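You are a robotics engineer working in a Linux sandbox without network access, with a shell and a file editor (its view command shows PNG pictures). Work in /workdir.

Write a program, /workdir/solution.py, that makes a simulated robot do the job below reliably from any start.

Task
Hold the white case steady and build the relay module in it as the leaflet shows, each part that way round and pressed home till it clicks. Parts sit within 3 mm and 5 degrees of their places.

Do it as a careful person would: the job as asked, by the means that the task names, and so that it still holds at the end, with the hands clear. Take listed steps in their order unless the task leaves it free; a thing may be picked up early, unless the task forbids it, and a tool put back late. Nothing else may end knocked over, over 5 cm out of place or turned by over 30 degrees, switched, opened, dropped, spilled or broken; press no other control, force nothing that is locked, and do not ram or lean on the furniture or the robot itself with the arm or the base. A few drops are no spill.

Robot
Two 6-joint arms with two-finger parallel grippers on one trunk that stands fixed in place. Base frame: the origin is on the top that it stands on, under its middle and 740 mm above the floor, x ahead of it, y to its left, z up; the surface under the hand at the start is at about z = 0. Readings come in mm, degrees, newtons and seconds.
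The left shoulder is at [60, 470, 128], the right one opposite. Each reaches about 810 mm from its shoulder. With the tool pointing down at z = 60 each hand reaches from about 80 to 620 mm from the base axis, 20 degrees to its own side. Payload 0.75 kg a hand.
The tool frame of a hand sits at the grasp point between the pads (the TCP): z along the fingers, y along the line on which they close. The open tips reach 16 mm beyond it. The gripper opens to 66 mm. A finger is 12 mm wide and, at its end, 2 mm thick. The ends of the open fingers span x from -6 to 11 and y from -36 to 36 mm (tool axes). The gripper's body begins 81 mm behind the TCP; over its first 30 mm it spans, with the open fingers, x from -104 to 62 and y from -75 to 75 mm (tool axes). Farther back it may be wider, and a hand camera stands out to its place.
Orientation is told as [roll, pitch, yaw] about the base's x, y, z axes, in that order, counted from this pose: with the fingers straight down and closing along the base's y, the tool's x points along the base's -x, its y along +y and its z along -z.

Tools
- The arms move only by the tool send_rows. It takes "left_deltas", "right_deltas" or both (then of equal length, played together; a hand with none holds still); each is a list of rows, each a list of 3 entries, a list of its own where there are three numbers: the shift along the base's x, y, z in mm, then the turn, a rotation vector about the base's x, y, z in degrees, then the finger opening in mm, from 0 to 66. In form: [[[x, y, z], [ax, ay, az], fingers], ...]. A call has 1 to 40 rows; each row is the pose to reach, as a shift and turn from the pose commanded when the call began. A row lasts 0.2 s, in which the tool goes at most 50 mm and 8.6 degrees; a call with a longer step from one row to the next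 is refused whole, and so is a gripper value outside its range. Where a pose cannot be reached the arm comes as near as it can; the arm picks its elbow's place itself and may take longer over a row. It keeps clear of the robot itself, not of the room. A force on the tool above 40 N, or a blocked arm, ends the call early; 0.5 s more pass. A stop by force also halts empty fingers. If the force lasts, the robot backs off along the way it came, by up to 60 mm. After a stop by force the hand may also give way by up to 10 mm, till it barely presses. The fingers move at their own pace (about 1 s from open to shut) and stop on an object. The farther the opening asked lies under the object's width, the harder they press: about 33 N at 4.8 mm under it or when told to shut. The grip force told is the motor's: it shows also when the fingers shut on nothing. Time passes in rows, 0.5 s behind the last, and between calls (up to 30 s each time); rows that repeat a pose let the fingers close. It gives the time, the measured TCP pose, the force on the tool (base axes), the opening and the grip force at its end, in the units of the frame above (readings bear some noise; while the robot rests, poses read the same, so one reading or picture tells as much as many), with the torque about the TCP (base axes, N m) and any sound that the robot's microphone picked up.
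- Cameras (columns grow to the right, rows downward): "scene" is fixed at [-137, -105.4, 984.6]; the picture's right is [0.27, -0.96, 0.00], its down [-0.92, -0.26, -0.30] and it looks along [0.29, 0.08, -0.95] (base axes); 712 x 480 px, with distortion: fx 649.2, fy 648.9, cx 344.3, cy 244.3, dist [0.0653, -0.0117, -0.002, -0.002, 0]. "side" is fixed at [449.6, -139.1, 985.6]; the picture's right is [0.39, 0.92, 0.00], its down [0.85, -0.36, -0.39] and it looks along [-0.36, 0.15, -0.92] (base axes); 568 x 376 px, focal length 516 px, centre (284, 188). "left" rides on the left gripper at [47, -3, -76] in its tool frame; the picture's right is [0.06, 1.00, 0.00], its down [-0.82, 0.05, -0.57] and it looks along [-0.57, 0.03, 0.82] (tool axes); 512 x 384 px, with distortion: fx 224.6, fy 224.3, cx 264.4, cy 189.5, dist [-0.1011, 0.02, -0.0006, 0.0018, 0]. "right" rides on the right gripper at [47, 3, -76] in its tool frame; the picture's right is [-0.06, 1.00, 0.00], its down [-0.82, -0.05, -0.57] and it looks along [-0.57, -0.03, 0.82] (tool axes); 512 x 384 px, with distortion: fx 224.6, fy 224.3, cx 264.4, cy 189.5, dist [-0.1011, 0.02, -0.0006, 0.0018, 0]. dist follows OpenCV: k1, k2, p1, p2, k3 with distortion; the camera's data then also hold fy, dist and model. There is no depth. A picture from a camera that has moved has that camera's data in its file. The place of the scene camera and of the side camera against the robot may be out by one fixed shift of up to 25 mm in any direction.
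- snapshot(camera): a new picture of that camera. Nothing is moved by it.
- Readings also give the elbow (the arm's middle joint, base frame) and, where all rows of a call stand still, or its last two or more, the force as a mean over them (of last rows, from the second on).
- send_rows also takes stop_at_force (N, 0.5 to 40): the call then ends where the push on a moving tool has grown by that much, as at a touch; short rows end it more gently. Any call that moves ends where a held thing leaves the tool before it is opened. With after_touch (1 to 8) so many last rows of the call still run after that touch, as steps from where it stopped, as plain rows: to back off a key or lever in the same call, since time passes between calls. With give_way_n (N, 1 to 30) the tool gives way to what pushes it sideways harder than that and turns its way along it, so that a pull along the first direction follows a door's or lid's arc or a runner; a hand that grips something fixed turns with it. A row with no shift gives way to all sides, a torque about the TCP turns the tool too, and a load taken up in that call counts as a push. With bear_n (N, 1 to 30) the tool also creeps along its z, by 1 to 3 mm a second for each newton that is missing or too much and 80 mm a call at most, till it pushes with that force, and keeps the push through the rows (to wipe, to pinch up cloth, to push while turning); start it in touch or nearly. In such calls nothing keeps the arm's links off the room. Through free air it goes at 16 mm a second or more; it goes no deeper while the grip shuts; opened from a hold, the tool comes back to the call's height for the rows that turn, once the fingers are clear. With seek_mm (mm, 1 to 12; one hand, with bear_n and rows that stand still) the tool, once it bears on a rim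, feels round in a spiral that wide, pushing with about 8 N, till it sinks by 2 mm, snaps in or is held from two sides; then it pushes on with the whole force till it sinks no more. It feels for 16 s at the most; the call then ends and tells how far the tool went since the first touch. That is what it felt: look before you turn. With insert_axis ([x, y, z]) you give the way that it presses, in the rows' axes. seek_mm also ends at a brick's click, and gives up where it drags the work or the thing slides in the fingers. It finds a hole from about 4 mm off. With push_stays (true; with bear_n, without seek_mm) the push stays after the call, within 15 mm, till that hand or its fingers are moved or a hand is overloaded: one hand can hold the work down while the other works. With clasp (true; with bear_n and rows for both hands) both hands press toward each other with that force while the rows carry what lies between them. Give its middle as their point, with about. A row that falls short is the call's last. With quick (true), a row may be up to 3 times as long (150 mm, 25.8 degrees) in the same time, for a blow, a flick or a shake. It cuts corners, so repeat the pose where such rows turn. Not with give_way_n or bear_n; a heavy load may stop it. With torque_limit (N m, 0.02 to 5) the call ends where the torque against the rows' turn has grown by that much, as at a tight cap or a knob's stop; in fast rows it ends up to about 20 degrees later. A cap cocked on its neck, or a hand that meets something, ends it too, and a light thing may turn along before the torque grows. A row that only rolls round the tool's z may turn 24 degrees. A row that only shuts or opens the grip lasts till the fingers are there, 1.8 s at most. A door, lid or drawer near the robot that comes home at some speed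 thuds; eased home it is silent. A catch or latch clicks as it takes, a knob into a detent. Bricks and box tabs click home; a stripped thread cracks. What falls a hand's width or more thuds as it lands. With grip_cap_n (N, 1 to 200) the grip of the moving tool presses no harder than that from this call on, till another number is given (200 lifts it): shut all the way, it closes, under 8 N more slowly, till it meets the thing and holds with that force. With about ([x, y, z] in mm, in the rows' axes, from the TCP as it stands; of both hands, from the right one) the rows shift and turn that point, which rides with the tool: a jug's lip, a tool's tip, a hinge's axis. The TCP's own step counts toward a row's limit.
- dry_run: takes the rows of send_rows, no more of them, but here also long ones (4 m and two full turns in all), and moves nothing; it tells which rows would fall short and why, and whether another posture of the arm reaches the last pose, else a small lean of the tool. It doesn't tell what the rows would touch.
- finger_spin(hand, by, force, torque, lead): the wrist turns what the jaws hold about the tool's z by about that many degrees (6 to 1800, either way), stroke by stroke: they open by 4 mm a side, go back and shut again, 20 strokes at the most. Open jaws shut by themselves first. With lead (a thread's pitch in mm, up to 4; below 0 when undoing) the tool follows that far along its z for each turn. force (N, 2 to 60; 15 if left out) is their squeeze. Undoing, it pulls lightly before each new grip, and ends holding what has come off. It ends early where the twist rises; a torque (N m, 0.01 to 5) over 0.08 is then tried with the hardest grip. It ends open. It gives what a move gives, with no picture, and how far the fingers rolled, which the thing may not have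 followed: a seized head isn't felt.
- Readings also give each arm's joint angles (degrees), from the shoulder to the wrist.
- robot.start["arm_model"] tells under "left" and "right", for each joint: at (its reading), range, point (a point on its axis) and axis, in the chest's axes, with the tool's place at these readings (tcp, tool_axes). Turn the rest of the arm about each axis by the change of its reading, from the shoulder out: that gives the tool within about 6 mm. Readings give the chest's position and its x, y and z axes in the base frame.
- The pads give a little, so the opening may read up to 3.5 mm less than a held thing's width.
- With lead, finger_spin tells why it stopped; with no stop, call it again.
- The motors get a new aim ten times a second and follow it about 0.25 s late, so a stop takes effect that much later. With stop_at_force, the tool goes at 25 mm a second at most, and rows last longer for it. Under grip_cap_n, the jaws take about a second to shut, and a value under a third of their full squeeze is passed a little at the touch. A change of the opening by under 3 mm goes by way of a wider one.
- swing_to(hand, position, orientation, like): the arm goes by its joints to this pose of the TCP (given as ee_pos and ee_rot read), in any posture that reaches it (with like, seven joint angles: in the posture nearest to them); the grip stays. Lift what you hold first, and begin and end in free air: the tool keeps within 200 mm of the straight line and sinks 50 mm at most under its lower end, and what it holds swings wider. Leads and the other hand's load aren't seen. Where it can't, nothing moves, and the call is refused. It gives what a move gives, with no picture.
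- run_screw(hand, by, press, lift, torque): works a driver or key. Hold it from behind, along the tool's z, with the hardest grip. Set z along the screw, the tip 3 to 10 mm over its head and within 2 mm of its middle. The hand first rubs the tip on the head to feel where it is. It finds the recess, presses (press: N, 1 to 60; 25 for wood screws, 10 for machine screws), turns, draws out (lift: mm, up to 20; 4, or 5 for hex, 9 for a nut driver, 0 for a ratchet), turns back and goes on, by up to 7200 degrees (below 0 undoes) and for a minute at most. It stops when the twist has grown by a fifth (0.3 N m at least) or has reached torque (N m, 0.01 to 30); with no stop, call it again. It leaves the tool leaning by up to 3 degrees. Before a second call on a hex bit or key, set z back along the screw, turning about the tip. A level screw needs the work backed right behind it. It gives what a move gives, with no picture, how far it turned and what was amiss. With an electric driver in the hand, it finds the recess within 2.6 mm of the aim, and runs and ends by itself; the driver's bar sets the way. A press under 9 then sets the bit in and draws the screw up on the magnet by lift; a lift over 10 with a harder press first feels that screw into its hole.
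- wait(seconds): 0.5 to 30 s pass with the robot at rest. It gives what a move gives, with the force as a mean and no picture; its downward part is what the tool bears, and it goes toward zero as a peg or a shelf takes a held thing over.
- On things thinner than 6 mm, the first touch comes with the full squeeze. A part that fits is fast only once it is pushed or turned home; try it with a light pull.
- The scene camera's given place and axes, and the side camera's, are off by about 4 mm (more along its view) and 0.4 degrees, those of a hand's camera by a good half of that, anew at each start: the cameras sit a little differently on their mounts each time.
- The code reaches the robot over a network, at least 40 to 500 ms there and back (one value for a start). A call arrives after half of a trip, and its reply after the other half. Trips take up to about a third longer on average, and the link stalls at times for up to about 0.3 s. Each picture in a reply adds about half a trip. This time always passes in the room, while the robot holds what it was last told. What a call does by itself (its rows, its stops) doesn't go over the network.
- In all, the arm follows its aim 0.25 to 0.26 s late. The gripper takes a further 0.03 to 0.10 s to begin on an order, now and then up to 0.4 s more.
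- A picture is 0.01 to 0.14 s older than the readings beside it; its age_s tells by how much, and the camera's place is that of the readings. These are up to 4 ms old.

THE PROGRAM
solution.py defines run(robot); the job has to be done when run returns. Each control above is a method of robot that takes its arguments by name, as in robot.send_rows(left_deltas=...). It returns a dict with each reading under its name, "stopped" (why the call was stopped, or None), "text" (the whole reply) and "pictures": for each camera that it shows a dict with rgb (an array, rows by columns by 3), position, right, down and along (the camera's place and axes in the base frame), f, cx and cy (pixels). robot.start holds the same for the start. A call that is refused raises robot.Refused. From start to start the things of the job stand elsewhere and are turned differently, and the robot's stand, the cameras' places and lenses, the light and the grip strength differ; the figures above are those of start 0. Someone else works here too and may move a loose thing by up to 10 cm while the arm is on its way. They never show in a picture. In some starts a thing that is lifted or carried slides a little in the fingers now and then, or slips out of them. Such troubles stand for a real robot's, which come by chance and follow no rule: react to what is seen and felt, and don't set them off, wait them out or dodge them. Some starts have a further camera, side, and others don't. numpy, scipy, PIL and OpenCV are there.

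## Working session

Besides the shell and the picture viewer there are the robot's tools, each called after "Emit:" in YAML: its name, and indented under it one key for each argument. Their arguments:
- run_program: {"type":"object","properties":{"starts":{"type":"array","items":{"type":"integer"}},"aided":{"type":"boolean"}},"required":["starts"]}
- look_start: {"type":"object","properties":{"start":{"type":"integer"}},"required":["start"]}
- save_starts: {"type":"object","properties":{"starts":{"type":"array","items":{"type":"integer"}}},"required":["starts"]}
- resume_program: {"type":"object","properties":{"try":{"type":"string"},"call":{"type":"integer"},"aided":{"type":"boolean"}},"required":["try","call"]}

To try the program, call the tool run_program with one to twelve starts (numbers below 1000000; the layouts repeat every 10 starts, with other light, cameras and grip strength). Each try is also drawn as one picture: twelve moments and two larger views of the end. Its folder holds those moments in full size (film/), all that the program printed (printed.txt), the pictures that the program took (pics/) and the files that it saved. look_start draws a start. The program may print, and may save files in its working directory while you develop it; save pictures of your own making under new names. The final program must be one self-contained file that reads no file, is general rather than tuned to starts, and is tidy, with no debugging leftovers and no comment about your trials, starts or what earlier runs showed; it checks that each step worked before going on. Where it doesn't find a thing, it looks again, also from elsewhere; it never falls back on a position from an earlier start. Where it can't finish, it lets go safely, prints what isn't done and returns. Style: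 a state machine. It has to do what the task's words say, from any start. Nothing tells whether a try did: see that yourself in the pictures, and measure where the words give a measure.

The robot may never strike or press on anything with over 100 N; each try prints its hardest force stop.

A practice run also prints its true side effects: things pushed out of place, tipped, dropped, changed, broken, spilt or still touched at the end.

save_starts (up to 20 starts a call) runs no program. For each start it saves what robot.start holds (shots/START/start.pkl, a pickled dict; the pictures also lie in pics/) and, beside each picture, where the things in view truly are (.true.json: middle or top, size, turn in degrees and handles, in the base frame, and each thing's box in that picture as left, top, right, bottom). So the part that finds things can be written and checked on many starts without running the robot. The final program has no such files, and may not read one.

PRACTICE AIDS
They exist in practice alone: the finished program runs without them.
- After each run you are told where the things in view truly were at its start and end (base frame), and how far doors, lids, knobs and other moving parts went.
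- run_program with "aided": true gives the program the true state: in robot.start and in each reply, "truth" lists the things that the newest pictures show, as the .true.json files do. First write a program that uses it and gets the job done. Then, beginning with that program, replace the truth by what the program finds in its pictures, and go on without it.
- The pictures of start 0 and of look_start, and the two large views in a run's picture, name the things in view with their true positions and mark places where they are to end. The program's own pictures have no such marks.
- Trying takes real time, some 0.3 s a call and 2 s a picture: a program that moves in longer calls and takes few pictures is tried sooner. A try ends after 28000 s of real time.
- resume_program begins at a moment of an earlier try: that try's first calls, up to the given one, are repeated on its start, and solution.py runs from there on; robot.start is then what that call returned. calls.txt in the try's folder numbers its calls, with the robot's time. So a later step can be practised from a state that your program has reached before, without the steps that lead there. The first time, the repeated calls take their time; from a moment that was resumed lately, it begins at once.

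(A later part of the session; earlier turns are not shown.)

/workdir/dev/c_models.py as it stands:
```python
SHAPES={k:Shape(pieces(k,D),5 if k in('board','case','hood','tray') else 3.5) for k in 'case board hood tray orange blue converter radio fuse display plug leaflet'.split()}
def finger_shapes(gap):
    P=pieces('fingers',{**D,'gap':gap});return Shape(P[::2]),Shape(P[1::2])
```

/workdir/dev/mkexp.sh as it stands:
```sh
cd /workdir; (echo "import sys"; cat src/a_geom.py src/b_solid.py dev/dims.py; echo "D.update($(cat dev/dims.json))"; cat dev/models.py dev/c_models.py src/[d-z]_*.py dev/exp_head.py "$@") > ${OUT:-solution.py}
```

```bash
cd /workdir; ls; ls src dev; wc -l src/*.py dev/*.py; cat mkexp.sh
```

```text
dev
pics
runs
shots
solution.py
src
start0
v
dev:
c_models.py
dimfit.py
dims.json
dims.py
e1.py
e2.py
e3.py
e4.py
e_arm_old.py
ed.py
exp_head.py
fit_fingers.py
items.py
jerr.py
jl.py
kin0.py
ld.py
leads.py
lib0.py
mkexp.sh
models.py
mont.py
plan_test.py
plot.py
replay.py
search_test.py
sh.py
t.py
vz.py

src:
a_geom.py
b_solid.py
d_view.py
d_wsearch.py
e_kin.py
f_arm.py
g_things.py
g_world.py
h_job.py
i_work.py
    75 src/a_geom.py
   107 src/b_solid.py
   198 src/d_view.py
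   134 src/d_wsearch.py
   195 src/e_kin.py
   179 src/f_arm.py
   125 src/g_things.py
   106 src/g_world.py
   250 src/h_job.py
   176 src/i_work.py
     3 dev/c_models.py
    48 dev/dimfit.py
    19 dev/dims.py
    50 dev/e1.py
    12 dev/e2.py
    49 dev/e3.py
    13 dev/e4.py
   180 dev/e_arm_old.py
     5 dev/ed.py
    61 dev/exp_head.py
    13 dev/fit_fingers.py
    28 dev/items.py
    16 dev/jerr.py
    16 dev/jl.py
    29 dev/kin0.py
     8 dev/ld.py
    15 dev/leads.py
    22 dev/lib0.py
    64 dev/models.py
    15 dev/mont.py
    20 dev/plan_test.py
    13 dev/plot.py
    26 dev/replay.py
    24 dev/search_test.py
    16 dev/sh.py
     4 dev/t.py
    20 dev/vz.py
  2334 total
```

```bash
cd /workdir; cat src/a_geom.py src/b_solid.py src/d_view.py
```

```text
import itertools
from dataclasses import dataclass

import cv2
import numpy as np
from scipy.spatial import ConvexHull, cKDTree
from scipy.spatial.transform import Rotation

# ----------------------------------------------------------------------------
# Poses: 4 x 4 matrices in mm; angles in degrees.
# ----------------------------------------------------------------------------


def shift(x=0.0, y=0.0, z=0.0):
    pose = np.eye(4)
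    pose[:3, 3] = x, y, z
    return pose


def turn(x=0.0, y=0.0, z=0.0):
    pose = np.eye(4)
    pose[:3, :3] = cv2.Rodrigues(np.radians([float(x), float(y), float(z)]))[0]
    return pose


def inverse(pose):
    back = np.eye(4)
    back[:3, :3] = pose[:3, :3].T
    back[:3, 3] = -pose[:3, :3].T @ pose[:3, 3]
    return back


def apply(pose, points):
    return np.asarray(points, float) @ pose[:3, :3].T + pose[:3, 3]


def from_twist(twist):
    """The pose of a shift and a rotation vector, given as six numbers."""
    return shift(*twist[:3]) @ turn(*twist[3:])


def to_twist(pose):
    return np.r_[pose[:3, 3], Rotation.from_matrix(pose[:3, :3]).as_rotvec(degrees=True)]


def step_between(start, end):
    """Shift and turn from one pose to another, in the axes they are given in."""
    angles = Rotation.from_matrix(end[:3, :3] @ start[:3, :3].T).as_rotvec(degrees=True)
    return np.r_[end[:3, 3] - start[:3, 3], angles]


def stepped(pose, step):
    return shift(*(pose[:3, 3] + step[:3])) @ turn(*step[3:]) @ shift(*-pose[:3, 3]) @ pose


def yaw_of(pose):
    return np.degrees(np.arctan2(pose[1, 0], pose[0, 0]))


def tilt_of(pose):
    return np.degrees(np.arccos(np.clip(pose[2, 2], -1, 1)))


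def wrapped(angle):
    return (angle + 180) % 360 - 180


def upright(x, y, z, yaw):
    return shift(x, y, z) @ turn(z=yaw)


def norm(vector):
    return float(np.linalg.norm(vector))


# ----------------------------------------------------------------------------
# Solid models: convex pieces with a colour each, which rays can be cast at.
# ----------------------------------------------------------------------------

COLOURS = {
    'table': (122, 154, 178), 'white': (228, 228, 226), 'key': (222, 70, 56),
    'pcb': (44, 106, 62), 'header': (74, 160, 80), 'socket': (60, 58, 62),
    'hole': (30, 30, 32), 'fins': (215, 215, 220), 'hood': (184, 186, 192),
    'band': (44, 96, 186), 'ink': (55, 55, 58), 'tray': (62, 61, 66),
    'orange': (226, 122, 38), 'blue': (44, 86, 180), 'silver': (175, 176, 182),
    'red': (170, 40, 36), 'yellow': (216, 184, 40), 'label': (225, 225, 228),
    'gold': (200, 160, 70), 'black': (48, 47, 52), 'screen': (150, 178, 145),
    'plug': (74, 165, 84), 'screw': (150, 150, 150), 'finger': (30, 31, 33),
}
NAMES = list(COLOURS)
PALETTE = np.array([COLOURS[name] for name in NAMES], np.float32)
SIDE_SHADE = 0.62
MAX_PLANES = 12


def prism(outline, z0, z1, colour):
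    """A convex, counter-clockwise outline raised from z0 to z1."""
    outline = np.array(outline, float)
    after = np.roll(outline, -1, axis=0)
    normals = (after - outline)[:, ::-1] * [1, -1]
    normals /= np.linalg.norm(normals, axis=1, keepdims=True)
    planes = [[0, 0, 1, z1], [0, 0, -1, -z0]]
    planes += [[n[0], n[1], 0, n @ p] for n, p in zip(normals, outline)]
    edges = [[[*p, z1], [*q, z1]] for p, q in zip(outline, after)]
    if z1 - z0 > 0.5:
        edges += [[[*p, z0], [*q, z0]] for p, q in zip(outline, after)]
        edges += [[[*p, z0], [*p, z1]] for p in outline]
    return np.array(planes, float), np.array(edges, float), colour


def box(x0, x1, y0, y1, z0, z1, colour):
    (x0, x1), (y0, y1) = sorted((x0, x1)), sorted((y0, y1))
    return prism([(x0, y0), (x1, y0), (x1, y1), (x0, y1)], z0, z1, colour)


def patch(x0, x1, y0, y1, z, colour):
    return box(x0, x1, y0, y1, z, z + 0.05, colour)


def dot(x, y, radius, z, colour):
    angles = np.radians(np.arange(8) * 45 + 22.5)
    return prism(np.c_[x + radius * np.cos(angles), y + radius * np.sin(angles)], z, z + 0.05, colour)


def loft(first, second, colour):
    """The convex body between two rings of as many corners."""
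    first, second = np.array(first, float), np.array(second, float)
    planes = np.unique((ConvexHull(np.r_[first, second]).equations * [1, 1, 1, -1]).round(5), axis=0)
    edges = np.stack([np.r_[first, second, first],
                      np.r_[np.roll(first, 1, axis=0), np.roll(second, 1, axis=0), second]], axis=1)
    return planes, edges, colour


class Shape:
    """Convex pieces, with their edges cut into short lengths."""

    def __init__(self, pieces, spacing=5.0):
        self.planes = np.zeros((len(pieces), MAX_PLANES, 4), np.float32)
        self.planes[:, :, 3] = 1
        for k, (planes, _, _) in enumerate(pieces):
            self.planes[k, :len(planes)] = planes
        self.colours = np.array([NAMES.index(colour) for _, _, colour in pieces])
        self.edges = np.concatenate([edges for _, edges, _ in pieces])
        spans = self.edges[:, 1] - self.edges[:, 0]
        counts = np.maximum(1, np.round(np.linalg.norm(spans, axis=1) / spacing)).astype(int)
        self.edge_of = np.repeat(np.arange(len(counts)), counts)
        self.along = np.concatenate([(np.arange(n) + 0.5) / n for n in counts])
        self.points = self.edges[self.edge_of, 0] + spans[self.edge_of] * self.along[:, None]
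        self.halves = (spans / counts[:, None] / 2)[self.edge_of]
        corners = self.edges.reshape(-1, 3)
        self.low, self.high = corners.min(axis=0), corners.max(axis=0)
        self.middle = (self.low + self.high) / 2


def cast(bodies, origin, rays):
    """First hits of rays on (shape, pose) pairs: depth, colour number and normal."""
    depth = np.full(len(rays), np.inf, np.float32)
    colour = np.full(len(rays), NAMES.index('table'))
    normal = np.zeros((len(rays), 3), np.float32)
    for shape, pose in bodies:
        start = apply(inverse(pose), origin).astype(np.float32)
        local = (rays @ pose[:3, :3]).astype(np.float32) + np.float32(1e-9)
        low, high = (shape.low - 0.1 - start) / local, (shape.high + 0.1 - start) / local
        near = np.flatnonzero(np.minimum(low, high).max(axis=1) < np.maximum(low, high).min(axis=1))
        if not len(near):
            continue
        planes = shape.planes.transpose(1, 0, 2)
        slope = planes[:, :, :3] @ local[near].T + np.float32(1e-12)
        reach = (planes[:, :, 3] - planes[:, :, :3] @ start)[:, :, None] / slope
        entries = np.where(slope < 0, reach, -np.inf)
        enter, leave = entries.max(axis=0), np.where(slope > 0, reach, np.inf).min(axis=0)
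        enter = np.where((enter < leave) & (enter > 0), enter, np.inf)
        piece, index = enter.argmin(axis=0), np.arange(len(near))
        closer = enter[piece, index] < depth[near]
        piece, index = piece[closer], index[closer]
        face = entries[:, piece, index].argmax(axis=0)
        depth[near[index]] = enter[piece, index]
        colour[near[index]] = shape.colours[piece]
        normal[near[index]] = shape.planes[piece, face, :3] @ pose[:3, :3].T
    return depth, colour, normal


# ----------------------------------------------------------------------------
# Seeing: fitting a model's edges to a picture gives its pose in the camera.
# ----------------------------------------------------------------------------


class View:
    """One picture with its lens. All model poses in it are in the camera's frame."""

    def __init__(self, picture):
        self.rgb = np.asarray(picture['rgb'], np.float32)
        self.smooth = cv2.GaussianBlur(self.rgb, (0, 0), 0.7)
        self.size = np.array(self.rgb.shape[1::-1])
        self.focal = np.array([picture['f'], picture.get('fy', picture['f'])])
        self.centre = np.array([picture['cx'], picture['cy']]) - PIXEL_ORIGIN
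        self.dist = np.array(picture.get('dist', np.zeros(5)), float)
        axes = np.array([picture['right'], picture['down'], picture['along']], float).T
        self.given = shift(*picture['position'])
        self.given[:3, :3] = Rotation.from_matrix(axes).as_matrix()
        self.eye, self.fingers, self.colours = None, [], None

    @property
    def pose(self):
        return self.eye.pose() if self.eye else self.given

    def project(self, points):
        depth = np.maximum(points[..., 2], 1.0)
        x, y = points[..., 0] / depth, points[..., 1] / depth
        k1, k2, p1, p2, k3 = self.dist[:5]
        r2 = np.minimum(x * x + y * y, 4.0)
        gain = 1 + r2 * (k1 + r2 * (k2 + r2 * k3))
        u = x * gain + 2 * p1 * x * y + p2 * (r2 + 2 * x * x)
        v = y * gain + 2 * p2 * x * y + p1 * (r2 + 2 * y * y)
        return np.stack([u, v], axis=-1) * self.focal + self.centre

    def inside(self, pixels, margin=2):
        return ((pixels > margin) & (pixels < self.size - 1 - margin)).all(axis=-1)

    def sample(self, pixels):
        flat = pixels.reshape(len(pixels), -1, 2).astype(np.float32)
        found = cv2.remap(self.smooth, flat[..., 0], flat[..., 1], cv2.INTER_LINEAR,
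                          borderMode=cv2.BORDER_REPLICATE)
        return found.reshape(*pixels.shape[:-1], 3)


def unit(vectors):
    return vectors / np.maximum(np.linalg.norm(vectors, axis=-1, keepdims=True), 1e-9)


class Edges:
    """The lengths of edge that a group of bodies should show, and the contrast across each."""

    def __init__(self, view, group, pose, others, up):
        bodies = [(shape, pose @ place) for shape, place in group] + list(others)
        points = np.concatenate([apply(place, shape.points) for shape, place in group])
        halves = np.concatenate([shape.halves @ place[:3, :3].T for shape, place in group])
        seen, half = apply(pose, points), halves @ pose[:3, :3].T
        span = view.project(seen + half) - view.project(seen - half)
        keep = np.flatnonzero(view.inside(view.project(seen), 4) & (seen[:, 2] > 20)
                              & (np.linalg.norm(span, axis=1) > 1.5))
        distance = np.linalg.norm(seen[keep], axis=1)
        keep = keep[cast(bodies + view.fingers, np.zeros(3), unit(seen[keep]))[0] > distance - 0.6]
        rays, across = unit(seen[keep]), unit(np.cross(seen[keep], half[keep]))
        rays = np.r_[rays + across * 1.3 / view.focal[0], rays - across * 1.3 / view.focal[0]]
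        depth, colour, normal = cast(bodies + view.fingers, np.zeros(3), rays)
        level = np.where(normal.any(axis=1), np.abs(normal @ up), 1.0)
        shade = np.log(PALETTE[colour] * (SIDE_SHADE + (1 - SIDE_SHADE) * level)[:, None] + 15)
        n = len(keep)
        contrast = shade[:n] - shade[n:]
        same = colour[:n] == colour[n:]
        height = (rays * normal).sum(axis=1) * np.minimum(depth, 1e4)
        flat = same & ((normal[:n] * normal[n:]).sum(axis=1) > 0.9) & (np.abs(height[:n] - height[n:]) < 2)
        own = NAMES.index('finger') in group[0][0].colours
        at_finger = (colour[:n] == NAMES.index('finger')) | (colour[n:] == NAMES.index('finger'))
        good = ~flat & (~same if own else ~at_finger)
        self.index = keep[good]
        self.points, self.halves = points[self.index], halves[self.index]
        self.across = across[good] @ pose[:3, :3]
        shiny = colour == NAMES.index('silver')
        self.contrast, self.same = contrast[good], (same | shiny[:n] | shiny[n:])[good]
        self.length = np.linalg.norm(span[self.index], axis=1)

    def measure(self, view, pose, reach):
        """Samples the picture across each length: how much each offset looks like that edge."""
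        seen, half = apply(pose, self.points), self.halves @ pose[:3, :3].T
        self.pixels = view.project(seen)
        span = (view.project(seen + half) - view.project(seen - half)) / 2
        self.normals = unit(span)[:, ::-1] * [1, -1]
        towards = view.project(seen + 0.1 * self.across @ pose[:3, :3].T) - self.pixels
        self.normals *= np.sign((towards * self.normals).sum(axis=1))[:, None]
        offsets, taps = np.arange(-reach - 2, reach + 3), np.linspace(-0.75, 0.75, 5)
        grid = (self.pixels[:, None, None] + self.normals[:, None, None] * offsets[:, None, None]
                + span[:, None, None] * taps[:, None])
        profile = view.sample(grid).mean(axis=2)
        rise = profile[:, 2:] - profile[:, :-2]
        relative = rise / ((profile[:, 2:] + profile[:, :-2]) / 2 + 25)
        brightness = self.contrast.mean(axis=1)
        hue = self.contrast - brightness[:, None]
        sure = np.where(self.same, 0.0, np.clip(np.abs(brightness) / 0.5, 0, 1))
        light = relative.mean(axis=2) * np.where(brightness < 0, -1, 1)[:, None]
        wrong_way = np.where(self.same, 0.7, 0.6 - 1.1 * sure)[:, None]
        tint = (relative * unit(hue)[:, None]).sum(axis=2)
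        tinted = np.clip(np.linalg.norm(hue, axis=1) / 0.3, 0, 1)[:, None]
        response = (np.where(light > 0, light, -light * wrong_way) * (1 - 0.6 * tinted * (1 - sure[:, None]))
                    + 1.5 * tinted * tint)
        peak = (response[:, 1:-1] > response[:, :-2]) & (response[:, 1:-1] >= response[:, 2:])
        self.strength = np.clip((response[:, 1:-1] - 0.02) / 0.12, 0, 1)
        self.strength *= view.inside(grid[:, 2:-2, 2], 1)
        rival = cv2.dilate(response.astype(np.float32), np.ones((1, 9), np.uint8))[:, 1:-1]
        self.peaks = self.strength * peak * np.clip(response[:, 1:-1] / np.maximum(rival, 1e-6), 0, 1)
        steep = np.linalg.norm(rise, axis=2)
        self.spots = offsets[2:-2] + summit(response)
        near = np.abs(summit(steep, 1.5))
        self.spots = np.where(near < 1.3, offsets[2:-2] + summit(steep, 1.5), self.spots)
        self.reach = reach

    def offsets(self, view, pose):
        return ((view.project(apply(pose, self.points)) - self.pixels) * self.normals).sum(axis=1)

    def slopes(self, view, pose, pivot):
        """Change of each offset with a twist of the group about a frame of its own."""
        base = self.offsets(view, pose)
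        nudged = [pose @ pivot @ from_twist(0.01 * axis) @ inverse(pivot) for axis in np.eye(6)]
        return base, np.stack([self.offsets(view, p) - base for p in nudged], axis=1) / 0.01

    def match(self, offsets, blur):
        """For each length, the residual to the edges found near it, and a weight."""
        gaps = self.spots - offsets[:, None]
        odds = self.peaks * np.exp(-0.5 * (gaps / blur) ** 2)
        total = odds.sum(axis=1)
        return (odds * gaps).sum(axis=1) / (total + 1e-9), total / (total + 0.25)


def summit(values, limit=0.5):
    """Sub-sample place of the top of a parabola through each three neighbours."""
    bend = 2 * values[:, 1:-1] - values[:, :-2] - values[:, 2:]
    place = 0.5 * (values[:, 2:] - values[:, :-2]) / np.maximum(bend, 1e-6)
    return np.where(bend > 0, np.clip(place, -limit, limit), limit)


class Fit:
    def __init__(self, pose, support=0.0, count=0, spread=None, edges=None):
        self.pose, self.support, self.count, self.edges = pose, support, count, edges
        self.spread = np.full(6, np.inf) if spread is None else spread


def fit(view, group, guess, doubt, others=(), pivot=None, up=None, reach=10):
    """Refines the pose of a rigid group of bodies in the camera's frame.

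    doubt: how far off the guess may be (mm and degrees, in the pivot's axes).
    """
    pivot = shift(*group[0][0].middle) if pivot is None else pivot
    up = guess[:3, 2] if up is None else up
    doubt, twist = np.array(doubt, float), np.zeros(6)

    def posed(values):
        return guess @ pivot @ from_twist(values) @ inverse(pivot)

    rounds = ((reach, (2.5, 1.8, 1.4)), (5, (1.4, 1.1, 0.9)), (3, (0.9, 0.8, 0.8)))
    for number, (span, blurs) in enumerate(rounds):
        if number < 2:
            edges = Edges(view, group, posed(twist), others, up)
            if len(edges.points) < 8:
                return Fit(guess)
            worth = np.clip(edges.length / 8, 0.3, 1) * np.where(edges.same, 0.5, 1)
        edges.measure(view, posed(twist), span)
        if number == 0 and reach > 4:
            twist = best_start(edges, edges.slopes(view, guess, pivot)[1], doubt, worth)
        for blur in blurs:
            offsets, slopes = edges.slopes(view, posed(twist), pivot)
            residual, weight = edges.match(offsets, blur)
            weighted = slopes.T * (weight * worth / EDGE_NOISE ** 2)
            information = weighted @ slopes + np.diag(doubt ** -2.0)
            twist = twist + np.linalg.solve(information, weighted @ residual - twist / doubt ** 2)
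    edges.residual, edges.weight = edges.match(edges.offsets(view, posed(twist)), 0.8)
    support = float((edges.weight * worth).sum() / worth.sum() / 0.8)
    spread = np.sqrt(np.diag(np.linalg.inv(information)))
    return Fit(posed(twist), support, len(worth), spread, edges)


def best_start(edges, slopes, doubt, worth):
    """The twist that lays most edges on the picture's, by sampling ever nearer the best ones."""
    random = np.random.default_rng(0)
    rows = np.arange(len(worth))[:, None]
    field = np.pad(edges.peaks, ((0, 0), (1, 1))).astype(np.float32)
    best, scale = np.zeros((1, 6)), 1.0
    for count, width in ((2500, 1.6), (900, 1.3), (500, 1.0)):
        trials = np.r_[best, best[random.integers(len(best), size=count)]
                       + random.normal(size=(count, 6)) * doubt * scale]
        soft = np.minimum(cv2.GaussianBlur(field, (9, 1), width) * 2.5 * width, 1) * worth[:, None]
        soft[:, [0, -1]] = 0
        columns = np.clip(np.rint(slopes @ trials.T).astype(int) + edges.reach + 1, 0, field.shape[1] - 1)
        score = soft[rows, columns].sum(axis=0) / worth.sum() - 0.004 * ((trials / doubt) ** 2).sum(axis=1)
        best, scale = trials[np.argsort(-score)[:12]], scale * 0.35
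    return best[0]


PIXEL_ORIGIN = 0.0
EDGE_NOISE = 1.0
```

```bash
cd /workdir; cat src/d_wsearch.py src/e_kin.py
```

```text
# ----------------------------------------------------------------------------
# Searching: a model's colours are tried all over the table.
# ----------------------------------------------------------------------------

FAMILIES = (('table',), ('white', 'fins', 'hood', 'silver', 'label', 'screen'), ('socket', 'tray', 'black'),
            ('pcb', 'header', 'plug'), ('band', 'blue'), ('key', 'red'), ('orange',), ('yellow',))
FAMILY = np.array([next((k for k, names in enumerate(FAMILIES) if name in names), -1) for name in NAMES])


def soft(value, limit, width):
    return 0.5 + 0.5 * np.tanh((value - limit) / width)


class Colours:
    """How much each pixel of a view looks like each family of colours."""

    def __init__(self, view, covers, balls):
        self.view = view
        logs = np.log(cv2.GaussianBlur(view.rgb, (0, 0), 0.8) + 8)
        red, green = logs[..., 0] - logs[..., 2], logs[..., 1] - logs[..., 2]
        table = (red > -0.7) & (red < -0.14) & (green > -0.33) & (green < -0.02) & (logs[..., 2] > 4.4)
        if table.mean() > 0.02:
            logs += np.log(PALETTE[0] + 8) - np.median(logs[table], axis=0)
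        light = logs.mean(axis=2) - np.log(PALETTE[0] + 8).mean()
        warmth, verdure = logs[..., 0] - logs[..., 2], logs[..., 1] - logs[..., ::2].mean(axis=2)
        warm, blue = soft(warmth, 0.3, 0.15), soft(-warmth, 0.68, 0.14)
        green = soft(verdure, 0.2, 0.07) * (1 - warm)
        plain = (1 - warm) * (1 - blue) * (1 - green)
        dark, lit, cool = soft(-light, 0.45, 0.15), soft(light, -0.9, 0.15), soft(-warmth, 0.235, 0.05)
        yellow, red = soft(verdure / np.maximum(warmth, 0.3), 0.26, 0.08), soft(-verdure, 0.09, 0.06)
        self.maps = np.stack([plain * lit * cool, plain * lit * (1 - cool), plain * dark, green, blue,
                              warm * red, warm * (1 - red) * (1 - yellow), warm * yellow], axis=2)
        self.maps[..., 5] = cv2.dilate(self.maps[..., 5], np.ones((5, 5), np.uint8))
        self.maps[self.covered(view.fingers + covers, balls)] = -1

    def covered(self, bodies, balls):
        view = self.view
        columns, rows = np.meshgrid(*[np.arange(2, side, 4.0) for side in view.size])
        pixels = (np.c_[columns.ravel(), rows.ravel()] - view.centre) / view.focal
        flat = cv2.undistortPoints(pixels[:, None], np.eye(3), view.dist)[:, 0]
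        hit = np.isfinite(cast(bodies, np.zeros(3), unit(np.c_[flat, np.ones(len(flat))]))[0])
        hit = cv2.dilate(hit.reshape(rows.shape).astype(np.uint8), np.ones((3, 3), np.uint8))
        hidden = cv2.resize(hit, tuple(view.size), interpolation=cv2.INTER_NEAREST)
        for centre, ball in zip(apply(inverse(view.pose), balls[:, :3]), balls):
            if centre[2] > max(60, 0.6 * norm(centre[:2])):
                radius = int((ball[3] + 8) * view.focal[0] / centre[2])
                cv2.circle(hidden, tuple(int(value) for value in view.project(centre)), radius, 1, -1)
        hidden = hidden > 0
        hidden[[0, -1]] = hidden[:, [0, -1]] = True
        return hidden

    def scores(self, pattern, pose, shifts=np.zeros((1, 3))):
        """How well a pattern matches where it is in sight, for each shift of a pose in the camera's frame."""
        points, family, parts, shares = pattern
        spots = self.view.project(apply(pose, points) + shifts[:, None])
        spots = np.clip(spots + 0.5, 0, self.view.size - 1).astype(np.int32)
        values = self.maps[spots[..., 1], spots[..., 0], family]
        in_sight = (values >= 0).astype(np.float32) @ parts
        matches, weights = np.maximum(values, 0) @ parts / (in_sight + 1e-6), in_sight * shares
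        return np.exp(((np.log(matches + 0.04) * weights).sum(axis=1) - 0.07) / (weights.sum(axis=1) + 0.06))


def pattern_of(group, eye, floor, count):
    """Points of a group, and of the table round its foot, as seen from eye.

    They fall into parts by colour and by side, and every part has to match.
    """
    outline = np.concatenate([apply(place, shape.points) for shape, place in group])
    feet = eye[:2] + (outline[:, :2] - eye[:2]) * (eye[2] - floor) / np.maximum(eye[2] - outline[:, 2:], 60)
    low, high = np.maximum(feet.min(axis=0), -240), np.minimum(feet.max(axis=0), 240)
    spacing = np.sqrt(np.prod(np.maximum(high - low, 10)) / (8 * count))
    rim = int(np.clip(9 / spacing, 2, 9))
    xs, ys = np.meshgrid(*[np.arange(a - rim * spacing, b + rim * spacing, spacing) for a, b in zip(low, high)])
    ground = np.c_[xs.ravel(), ys.ravel(), np.full(xs.size, floor)]
    rays = unit(ground - eye)
    depth, colour, _ = cast(group, eye, rays)
    hit = np.isfinite(depth)
    points = np.where(hit[:, None], eye + rays * np.minimum(depth, 1e5)[:, None], ground)
    near = cv2.dilate(hit.reshape(xs.shape).astype(np.uint8), np.ones((2 * rim + 1,) * 2, np.uint8)).ravel() > 0
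    near &= cKDTree(outline[outline[:, 2] < floor + 16]).query(points)[0] < np.where(hit, 80, 45)
    family, part = FAMILY[colour], 4 * FAMILY[colour]
    near &= family >= 0
    for large in np.flatnonzero(np.bincount(family[near], minlength=1) > 0.15 * near.sum()):
        own = points[near & (family == large), :2]
        x, y = ((points[:, :2] - own.mean(axis=0)) / (own.std(axis=0) + 1)).T
        part += (family == large) * (2 * (x > y) + (x > -y))
    kinds = np.unique(part[near])
    members = [np.flatnonzero(near & (part == kind)) for kind in kinds]
    roots = np.sqrt(np.bincount(family[near]))
    shares = np.maximum(roots / roots.sum(), np.minimum(0.05 * roots, 0.13))[kinds // 4] / np.bincount(kinds // 4)[kinds // 4]
    shares /= shares.sum()
    random = np.random.default_rng(2)
    picks = [random.permutation(chosen)[:int(np.ceil(count * share))] for chosen, share in zip(members, shares)]
    parts = np.repeat(np.eye(len(picks), dtype=np.float32), [len(chosen) for chosen in picks], axis=0)
    picks = np.concatenate(picks)
    return points[picks], family[picks], parts / parts.sum(axis=0), shares


def grid_of(middle, reach, spacing):
    ticks = [np.arange(-(side // spacing), side // spacing + 1) * spacing for side in np.broadcast_to(reach, 2)]
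    return np.array([[middle[0] + x, middle[1] + y, 0] for x in ticks[0] for y in ticks[1]])


def candidates(colours, group, base, middle, reach, yaws, count):
    """Likely poses of a group that lies like base, anywhere within reach of the middle."""
    view, camera, eye = colours.view, inverse(colours.view.pose), colours.view.pose[:3, 3]
    size = norm(group[0][0].high[:2] - group[0][0].low[:2])
    spacing = np.clip(size / 14, 4, 12)
    group = [(shape, base @ place) for shape, place in group]

    def seen_at(spot, yaw, points):
        return pattern_of(group, apply(inverse(upright(*spot, yaw)), eye), 0, points)

    def swept(pattern, spots, yaw):
        return colours.scores(pattern, camera @ turn(z=yaw), spots @ camera[:3, :3].T)

    spots = grid_of(middle, reach, spacing)
    spots = spots[view.inside(view.project(apply(camera, spots)), -60)]
    if not len(spots):
        return []
    scores = np.array([swept(seen_at(spots.mean(axis=0), yaw, 80), spots, yaw) for yaw in yaws])
    found = []
    for _ in range(count):
        row, column = np.unravel_index(scores.argmax(), scores.shape)
        spot, yaw = spots[column], yaws[row]
        scores[np.ix_(np.abs(wrapped(yaws - yaw)) < 50, np.linalg.norm(spots - spot, axis=1) < size / 3)] = 0
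        for fineness in (2, 5):
            pattern, near = seen_at(spot, yaw, 240), grid_of(spot, 4.1 * spacing / fineness, spacing / fineness)
            turns = yaw + np.arange(-3, 4) * 8 / fineness
            local = np.array([swept(pattern, near, turned) for turned in turns])
            row, column = np.unravel_index(local.argmax(), local.shape)
            spot, yaw = near[column], turns[row]
        found.append((float(local.max()), upright(*spot, yaw) @ base))
    return sorted(found, key=lambda pair: -pair[0])
# ----------------------------------------------------------------------------
# Arms: kinematics, the room they take, and ways round obstacles.
# ----------------------------------------------------------------------------

HANDS = ('left', 'right')
FINGERS_DOWN = np.diag([-1.0, 1.0, -1.0, 1.0])
UPPER_ARM, FOREARM, WRIST_TO_TCP = np.array([59.55, 0.0, 300.0]), 300.0, 199.7
JOINT_LOW = np.array([-170.0, -60.0, 12.0, -150.0, -100.0, -172.0])
JOINT_HIGH = np.array([170.0, 68.0, 172.0, 150.0, 123.0, 172.0])
OPEN = 66.0


def mirror(hand):
    return 1.0 if hand == 'right' else -1.0


def shoulder(hand):
    return np.array([60.0, -470.0 * mirror(hand), 128.0])


def hinge(axis, angles):
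    """Turns about a coordinate axis, for any array of angles."""
    angles = np.radians(angles)
    poses = np.zeros(np.shape(angles) + (4, 4)) + np.eye(4)
    i, j = (axis + 1) % 3, (axis + 2) % 3
    poses[..., i, i] = poses[..., j, j] = np.cos(angles)
    poses[..., j, i], poses[..., i, j] = np.sin(angles), -np.sin(angles)
    return poses


def links(hand, joints):
    """Frames of the upper arm, the forearm, the wrist and the TCP, for one posture or many."""
    sign, angle = mirror(hand), np.asarray(joints, float).T
    upper = shift(*shoulder(hand)) @ hinge(2, sign * angle[0]) @ hinge(1, angle[1])
    fore = upper @ shift(*UPPER_ARM) @ hinge(1, angle[2] - 90)
    wrist = fore @ shift(FOREARM) @ hinge(0, sign * angle[3]) @ hinge(1, angle[4])
    return upper, fore, wrist, wrist @ hinge(0, sign * angle[5]) @ shift(WRIST_TO_TCP) @ hinge(1, 90)


def tcp_at(hand, joints):
    return links(hand, joints)[3]


def joints_for(hand, pose, near=np.zeros(6)):
    """Joint angles for a TCP pose, elbow up, the forearm rolled as in near; None if too far."""
    sign = mirror(hand)
    wrist = pose[:3, 3] - WRIST_TO_TCP * pose[:3, 2] - shoulder(hand)
    upper, reach = norm(UPPER_ARM), norm(wrist)
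    if not 20 < reach < upper + FOREARM - 0.1:
        return None
    offset = np.arctan2(UPPER_ARM[0], UPPER_ARM[2])
    at_shoulder = np.arccos((upper ** 2 + reach ** 2 - FOREARM ** 2) / (2 * upper * reach))
    at_elbow = np.arccos((upper ** 2 + FOREARM ** 2 - reach ** 2) / (2 * upper * FOREARM))
    pan, lean, bend = np.degrees([np.arctan2(wrist[1], wrist[0]),
                                  np.arctan2(norm(wrist[:2]), wrist[2]) - at_shoulder - offset,
                                  np.pi - at_elbow + offset])
    rest = (inverse(turn(z=pan) @ turn(y=lean + bend - 90)) @ pose @ turn(y=-90))[:3, :3]
    roll, pitch, spin = np.degrees([np.arctan2(rest[1, 0], -rest[2, 0]),
                                    np.arccos(np.clip(rest[0, 0], -1, 1)),
                                    np.arctan2(rest[0, 1], rest[0, 2])])
    joints = np.array([sign * pan, lean, bend, sign * roll, pitch, sign * spin])
    if abs(wrapped(joints[3] - near[3])) > 90:
        joints[3:] = wrapped(joints[3] + 180), -pitch, wrapped(joints[5] + 180)
    return joints


def reachable(hand, pose, near=np.zeros(6)):
    """Joint angles for a pose, if they lie within the joints' working ranges."""
    joints = joints_for(hand, pose, near)
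    return joints if joints is not None and ((joints > JOINT_LOW) & (joints < JOINT_HIGH)).all() else None


def jacobian(hand, joints):
    """TCP shift (mm) and turn (degrees) for a degree of each joint."""
    here = tcp_at(hand, joints)
    return np.stack([step_between(here, there) / 0.01 for there in tcp_at(hand, joints + 0.01 * np.eye(6))], axis=1)


def pointing(position, yaw=0.0, pitch=0.0, roll=0.0):
    """A TCP pose with the fingers down, then leant in its own axes."""
    return shift(*position) @ turn(z=yaw) @ FINGERS_DOWN @ turn(y=pitch) @ turn(x=roll)


def beads(first, last, count):
    """Balls (x, y, z, radius) in a row."""
    return np.linspace(first, last, count)


UPPER_BALLS = np.r_[beads([0, 0, 100, 28], [0, 0, 260, 28], 5), beads([0, 0, 300, 36], [60, 0, 300, 36], 3)]
FORE_BALLS = np.r_[beads([45, 0, 0, 28], [150, 0, 0, 24], 4), beads([185, 0, 0, 32], [300, 0, 0, 32], 4)]
HAND_BALLS = np.r_[beads([0, 0, -190, 30], [0, 0, -125, 32], 3),
                   beads([12, -62, -96, 16], [12, 62, -96, 16], 7), beads([-12, -62, -96, 16], [-12, 62, -96, 16], 7),
                   [[-42, 0, -122, 20], [50, 0, -80, 15], [32, 0, -98, 12]],
                   [[x, y, z, 15] for y in (-9, 9) for x, z in ((-78, -120), (-96, -111))]]
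TIP_BALLS = np.array([[x, y, z, r] for z, y, r, xs in ((14.5, 1.5, 1.5, (-0.3, 6.9)), (10.5, 1.5, 1.5, (-1.5, 7.6)),
                                                       (6, 2, 2, (-2.3, 7.8)), (1, 3, 3, (-2.8, 7.7)),
                                                       (-6, 4.5, 4.5, (-3.5, 7.5)), (-16, 8, 7.5, (-4, 7)))
                      for x in xs])
ROOT_BALLS = np.array([[-6, 14, -33, 12], [9, 14, -33, 12], [-8, 22, -55, 17], [10, 22, -55, 18]], float)


def both_fingers(balls, opening):
    finger = balls + [0, opening / 2, 0, 0]
    return np.r_[finger, finger * [1, -1, 1, 1]]


def hand_balls(opening):
    return np.r_[HAND_BALLS, both_fingers(np.r_[TIP_BALLS, ROOT_BALLS], opening)]


def placed(frames, balls):
    """Balls carried into the base frame by one frame or many."""
    centres = balls[:, :3] @ np.swapaxes(frames[..., :3, :3], -1, -2) + frames[..., None, :3, 3]
    return np.concatenate([centres, np.broadcast_to(balls[:, 3:], centres.shape[:-1] + (1,))], axis=-1)


def arm_balls(hand, joints, tool_balls):
    upper, fore, _, tool = links(hand, joints)
    return np.concatenate([placed(upper, UPPER_BALLS), placed(fore, FORE_BALLS), placed(tool, tool_balls)], axis=-2)


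POST_BALLS = np.r_[[[0, 0, 14, 50], [0, 0, 36, 49], [0, 0, 74, 40]], beads([-10, 0, 115, 23], [-198, 0, 640, 23], 24)]
BASE_BALLS = np.array([[60 + x, y, z, r] for y in (-470, 470)
                       for x, z, r in ((0, 15, 66), (0, 60, 66), (0, 130, 52), (-140, 30, 70))])
BASE_PLATES = [(shift(60, y) @ turn(z=yaw), np.array([-98.0, -41, 0]), np.array([98.0, 41, 12]))
               for y in (-470, 470) for yaw in (0, 45, 90, 135)]
WALL_Y = 605.0


def ball_gaps(balls, others):
    return (np.linalg.norm(balls[..., None, :3] - others[:, :3], axis=-1) - others[:, 3]).min(axis=-1) - balls[..., 3]


def box_gaps(balls, boxes):
    gaps = np.full(balls.shape[:-1], np.inf)
    for pose, low, high in boxes:
        local = (balls[..., :3] - pose[:3, 3]) @ pose[:3, :3]
        beyond = np.maximum(low - local, local - high)
        gaps = np.minimum(gaps, np.linalg.norm(np.maximum(beyond, 0), axis=-1) + np.minimum(beyond.max(axis=-1), 0))
    return gaps - balls[..., 3]


class Room:
    """What one arm, with what it holds, has to keep clear of."""

    def __init__(self, hand, tool_balls, boxes, balls):
        self.hand, self.tool_balls = hand, tool_balls
        self.boxes, self.balls = BASE_PLATES + boxes, np.r_[POST_BALLS, BASE_BALLS, balls]

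    def clearance(self, postures):
        """The least gap in mm for each posture."""
        upper, fore, _, tool = links(self.hand, np.atleast_2d(postures))
        upper_arm, gripper = placed(upper, UPPER_BALLS), placed(tool, self.tool_balls)
        balls = np.concatenate([placed(fore, FORE_BALLS), gripper], axis=1)
        gaps = np.minimum(np.minimum(ball_gaps(balls, self.balls), box_gaps(balls, self.boxes)),
                          balls[..., 2] - balls[..., 3])
        whole = np.concatenate([upper_arm, balls], axis=1)
        own = np.linalg.norm(gripper[:, :, None, :3] - upper_arm[:, None, :, :3], axis=-1)
        own = own - gripper[:, :, None, 3] - upper_arm[:, None, :, 3]
        return np.min([gaps.min(axis=1), (WALL_Y - whole[..., 1] - whole[..., 3]).min(axis=1), own.min(axis=(1, 2))],
                      axis=0)

    def route(self, start, goal, margin=25.0):
        """Postures from start to goal that keep the margin, or as much of it as the two ends allow."""
        ends = np.minimum(self.clearance([start, goal]) - 2, margin)
        random = np.random.default_rng(1)

        def raised(joints, height):
            pose = shift(*random.normal(size=2) * height / 4, height) @ tcp_at(self.hand, joints)
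            found = reachable(self.hand, pose, joints)
            return joints if found is None or abs(found[5] - joints[5]) > 90 else found

        def is_free(path):
            spots = tcp_at(self.hand, path)[:, :3, 3]
            away = np.linalg.norm(spots[:, None] - spots[[0, -1]], axis=2)
            needed = np.minimum((ends + 0.15 * away).min(axis=1), margin)
            return all((self.clearance(path[k::5]) >= needed[k::5]).all() for k in range(min(5, len(path))))

        for attempt in range(160):
            heights = random.uniform(0.3, 1, size=2) * min(40 + 15 * attempt, 260)
            corners = [raised(start, heights[0]), raised(goal, heights[1])] if attempt else []
            if attempt > 12 and attempt % 2:
                middle = np.mean(corners, axis=0) + random.normal(size=6) * [15, 10, 10, 8, 15, 50]
                corners.insert(1, np.clip(middle, JOINT_LOW, JOINT_HIGH))
            path = spaced([start, *corners, goal])
            if is_free(path):
                return path
        return None


def spaced(corners):
    """Postures at most 1.5 degrees apart along straight lines between the corners."""
    rates = np.array([1, 1, 1, 0.6, 0.6, 0.4]) / 1.5
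    return np.concatenate([corners[:1]] + [np.linspace(a, b, int(np.abs((b - a) * rates).max()) + 2)[1:]
                                           for a, b in zip(corners, corners[1:])])
```

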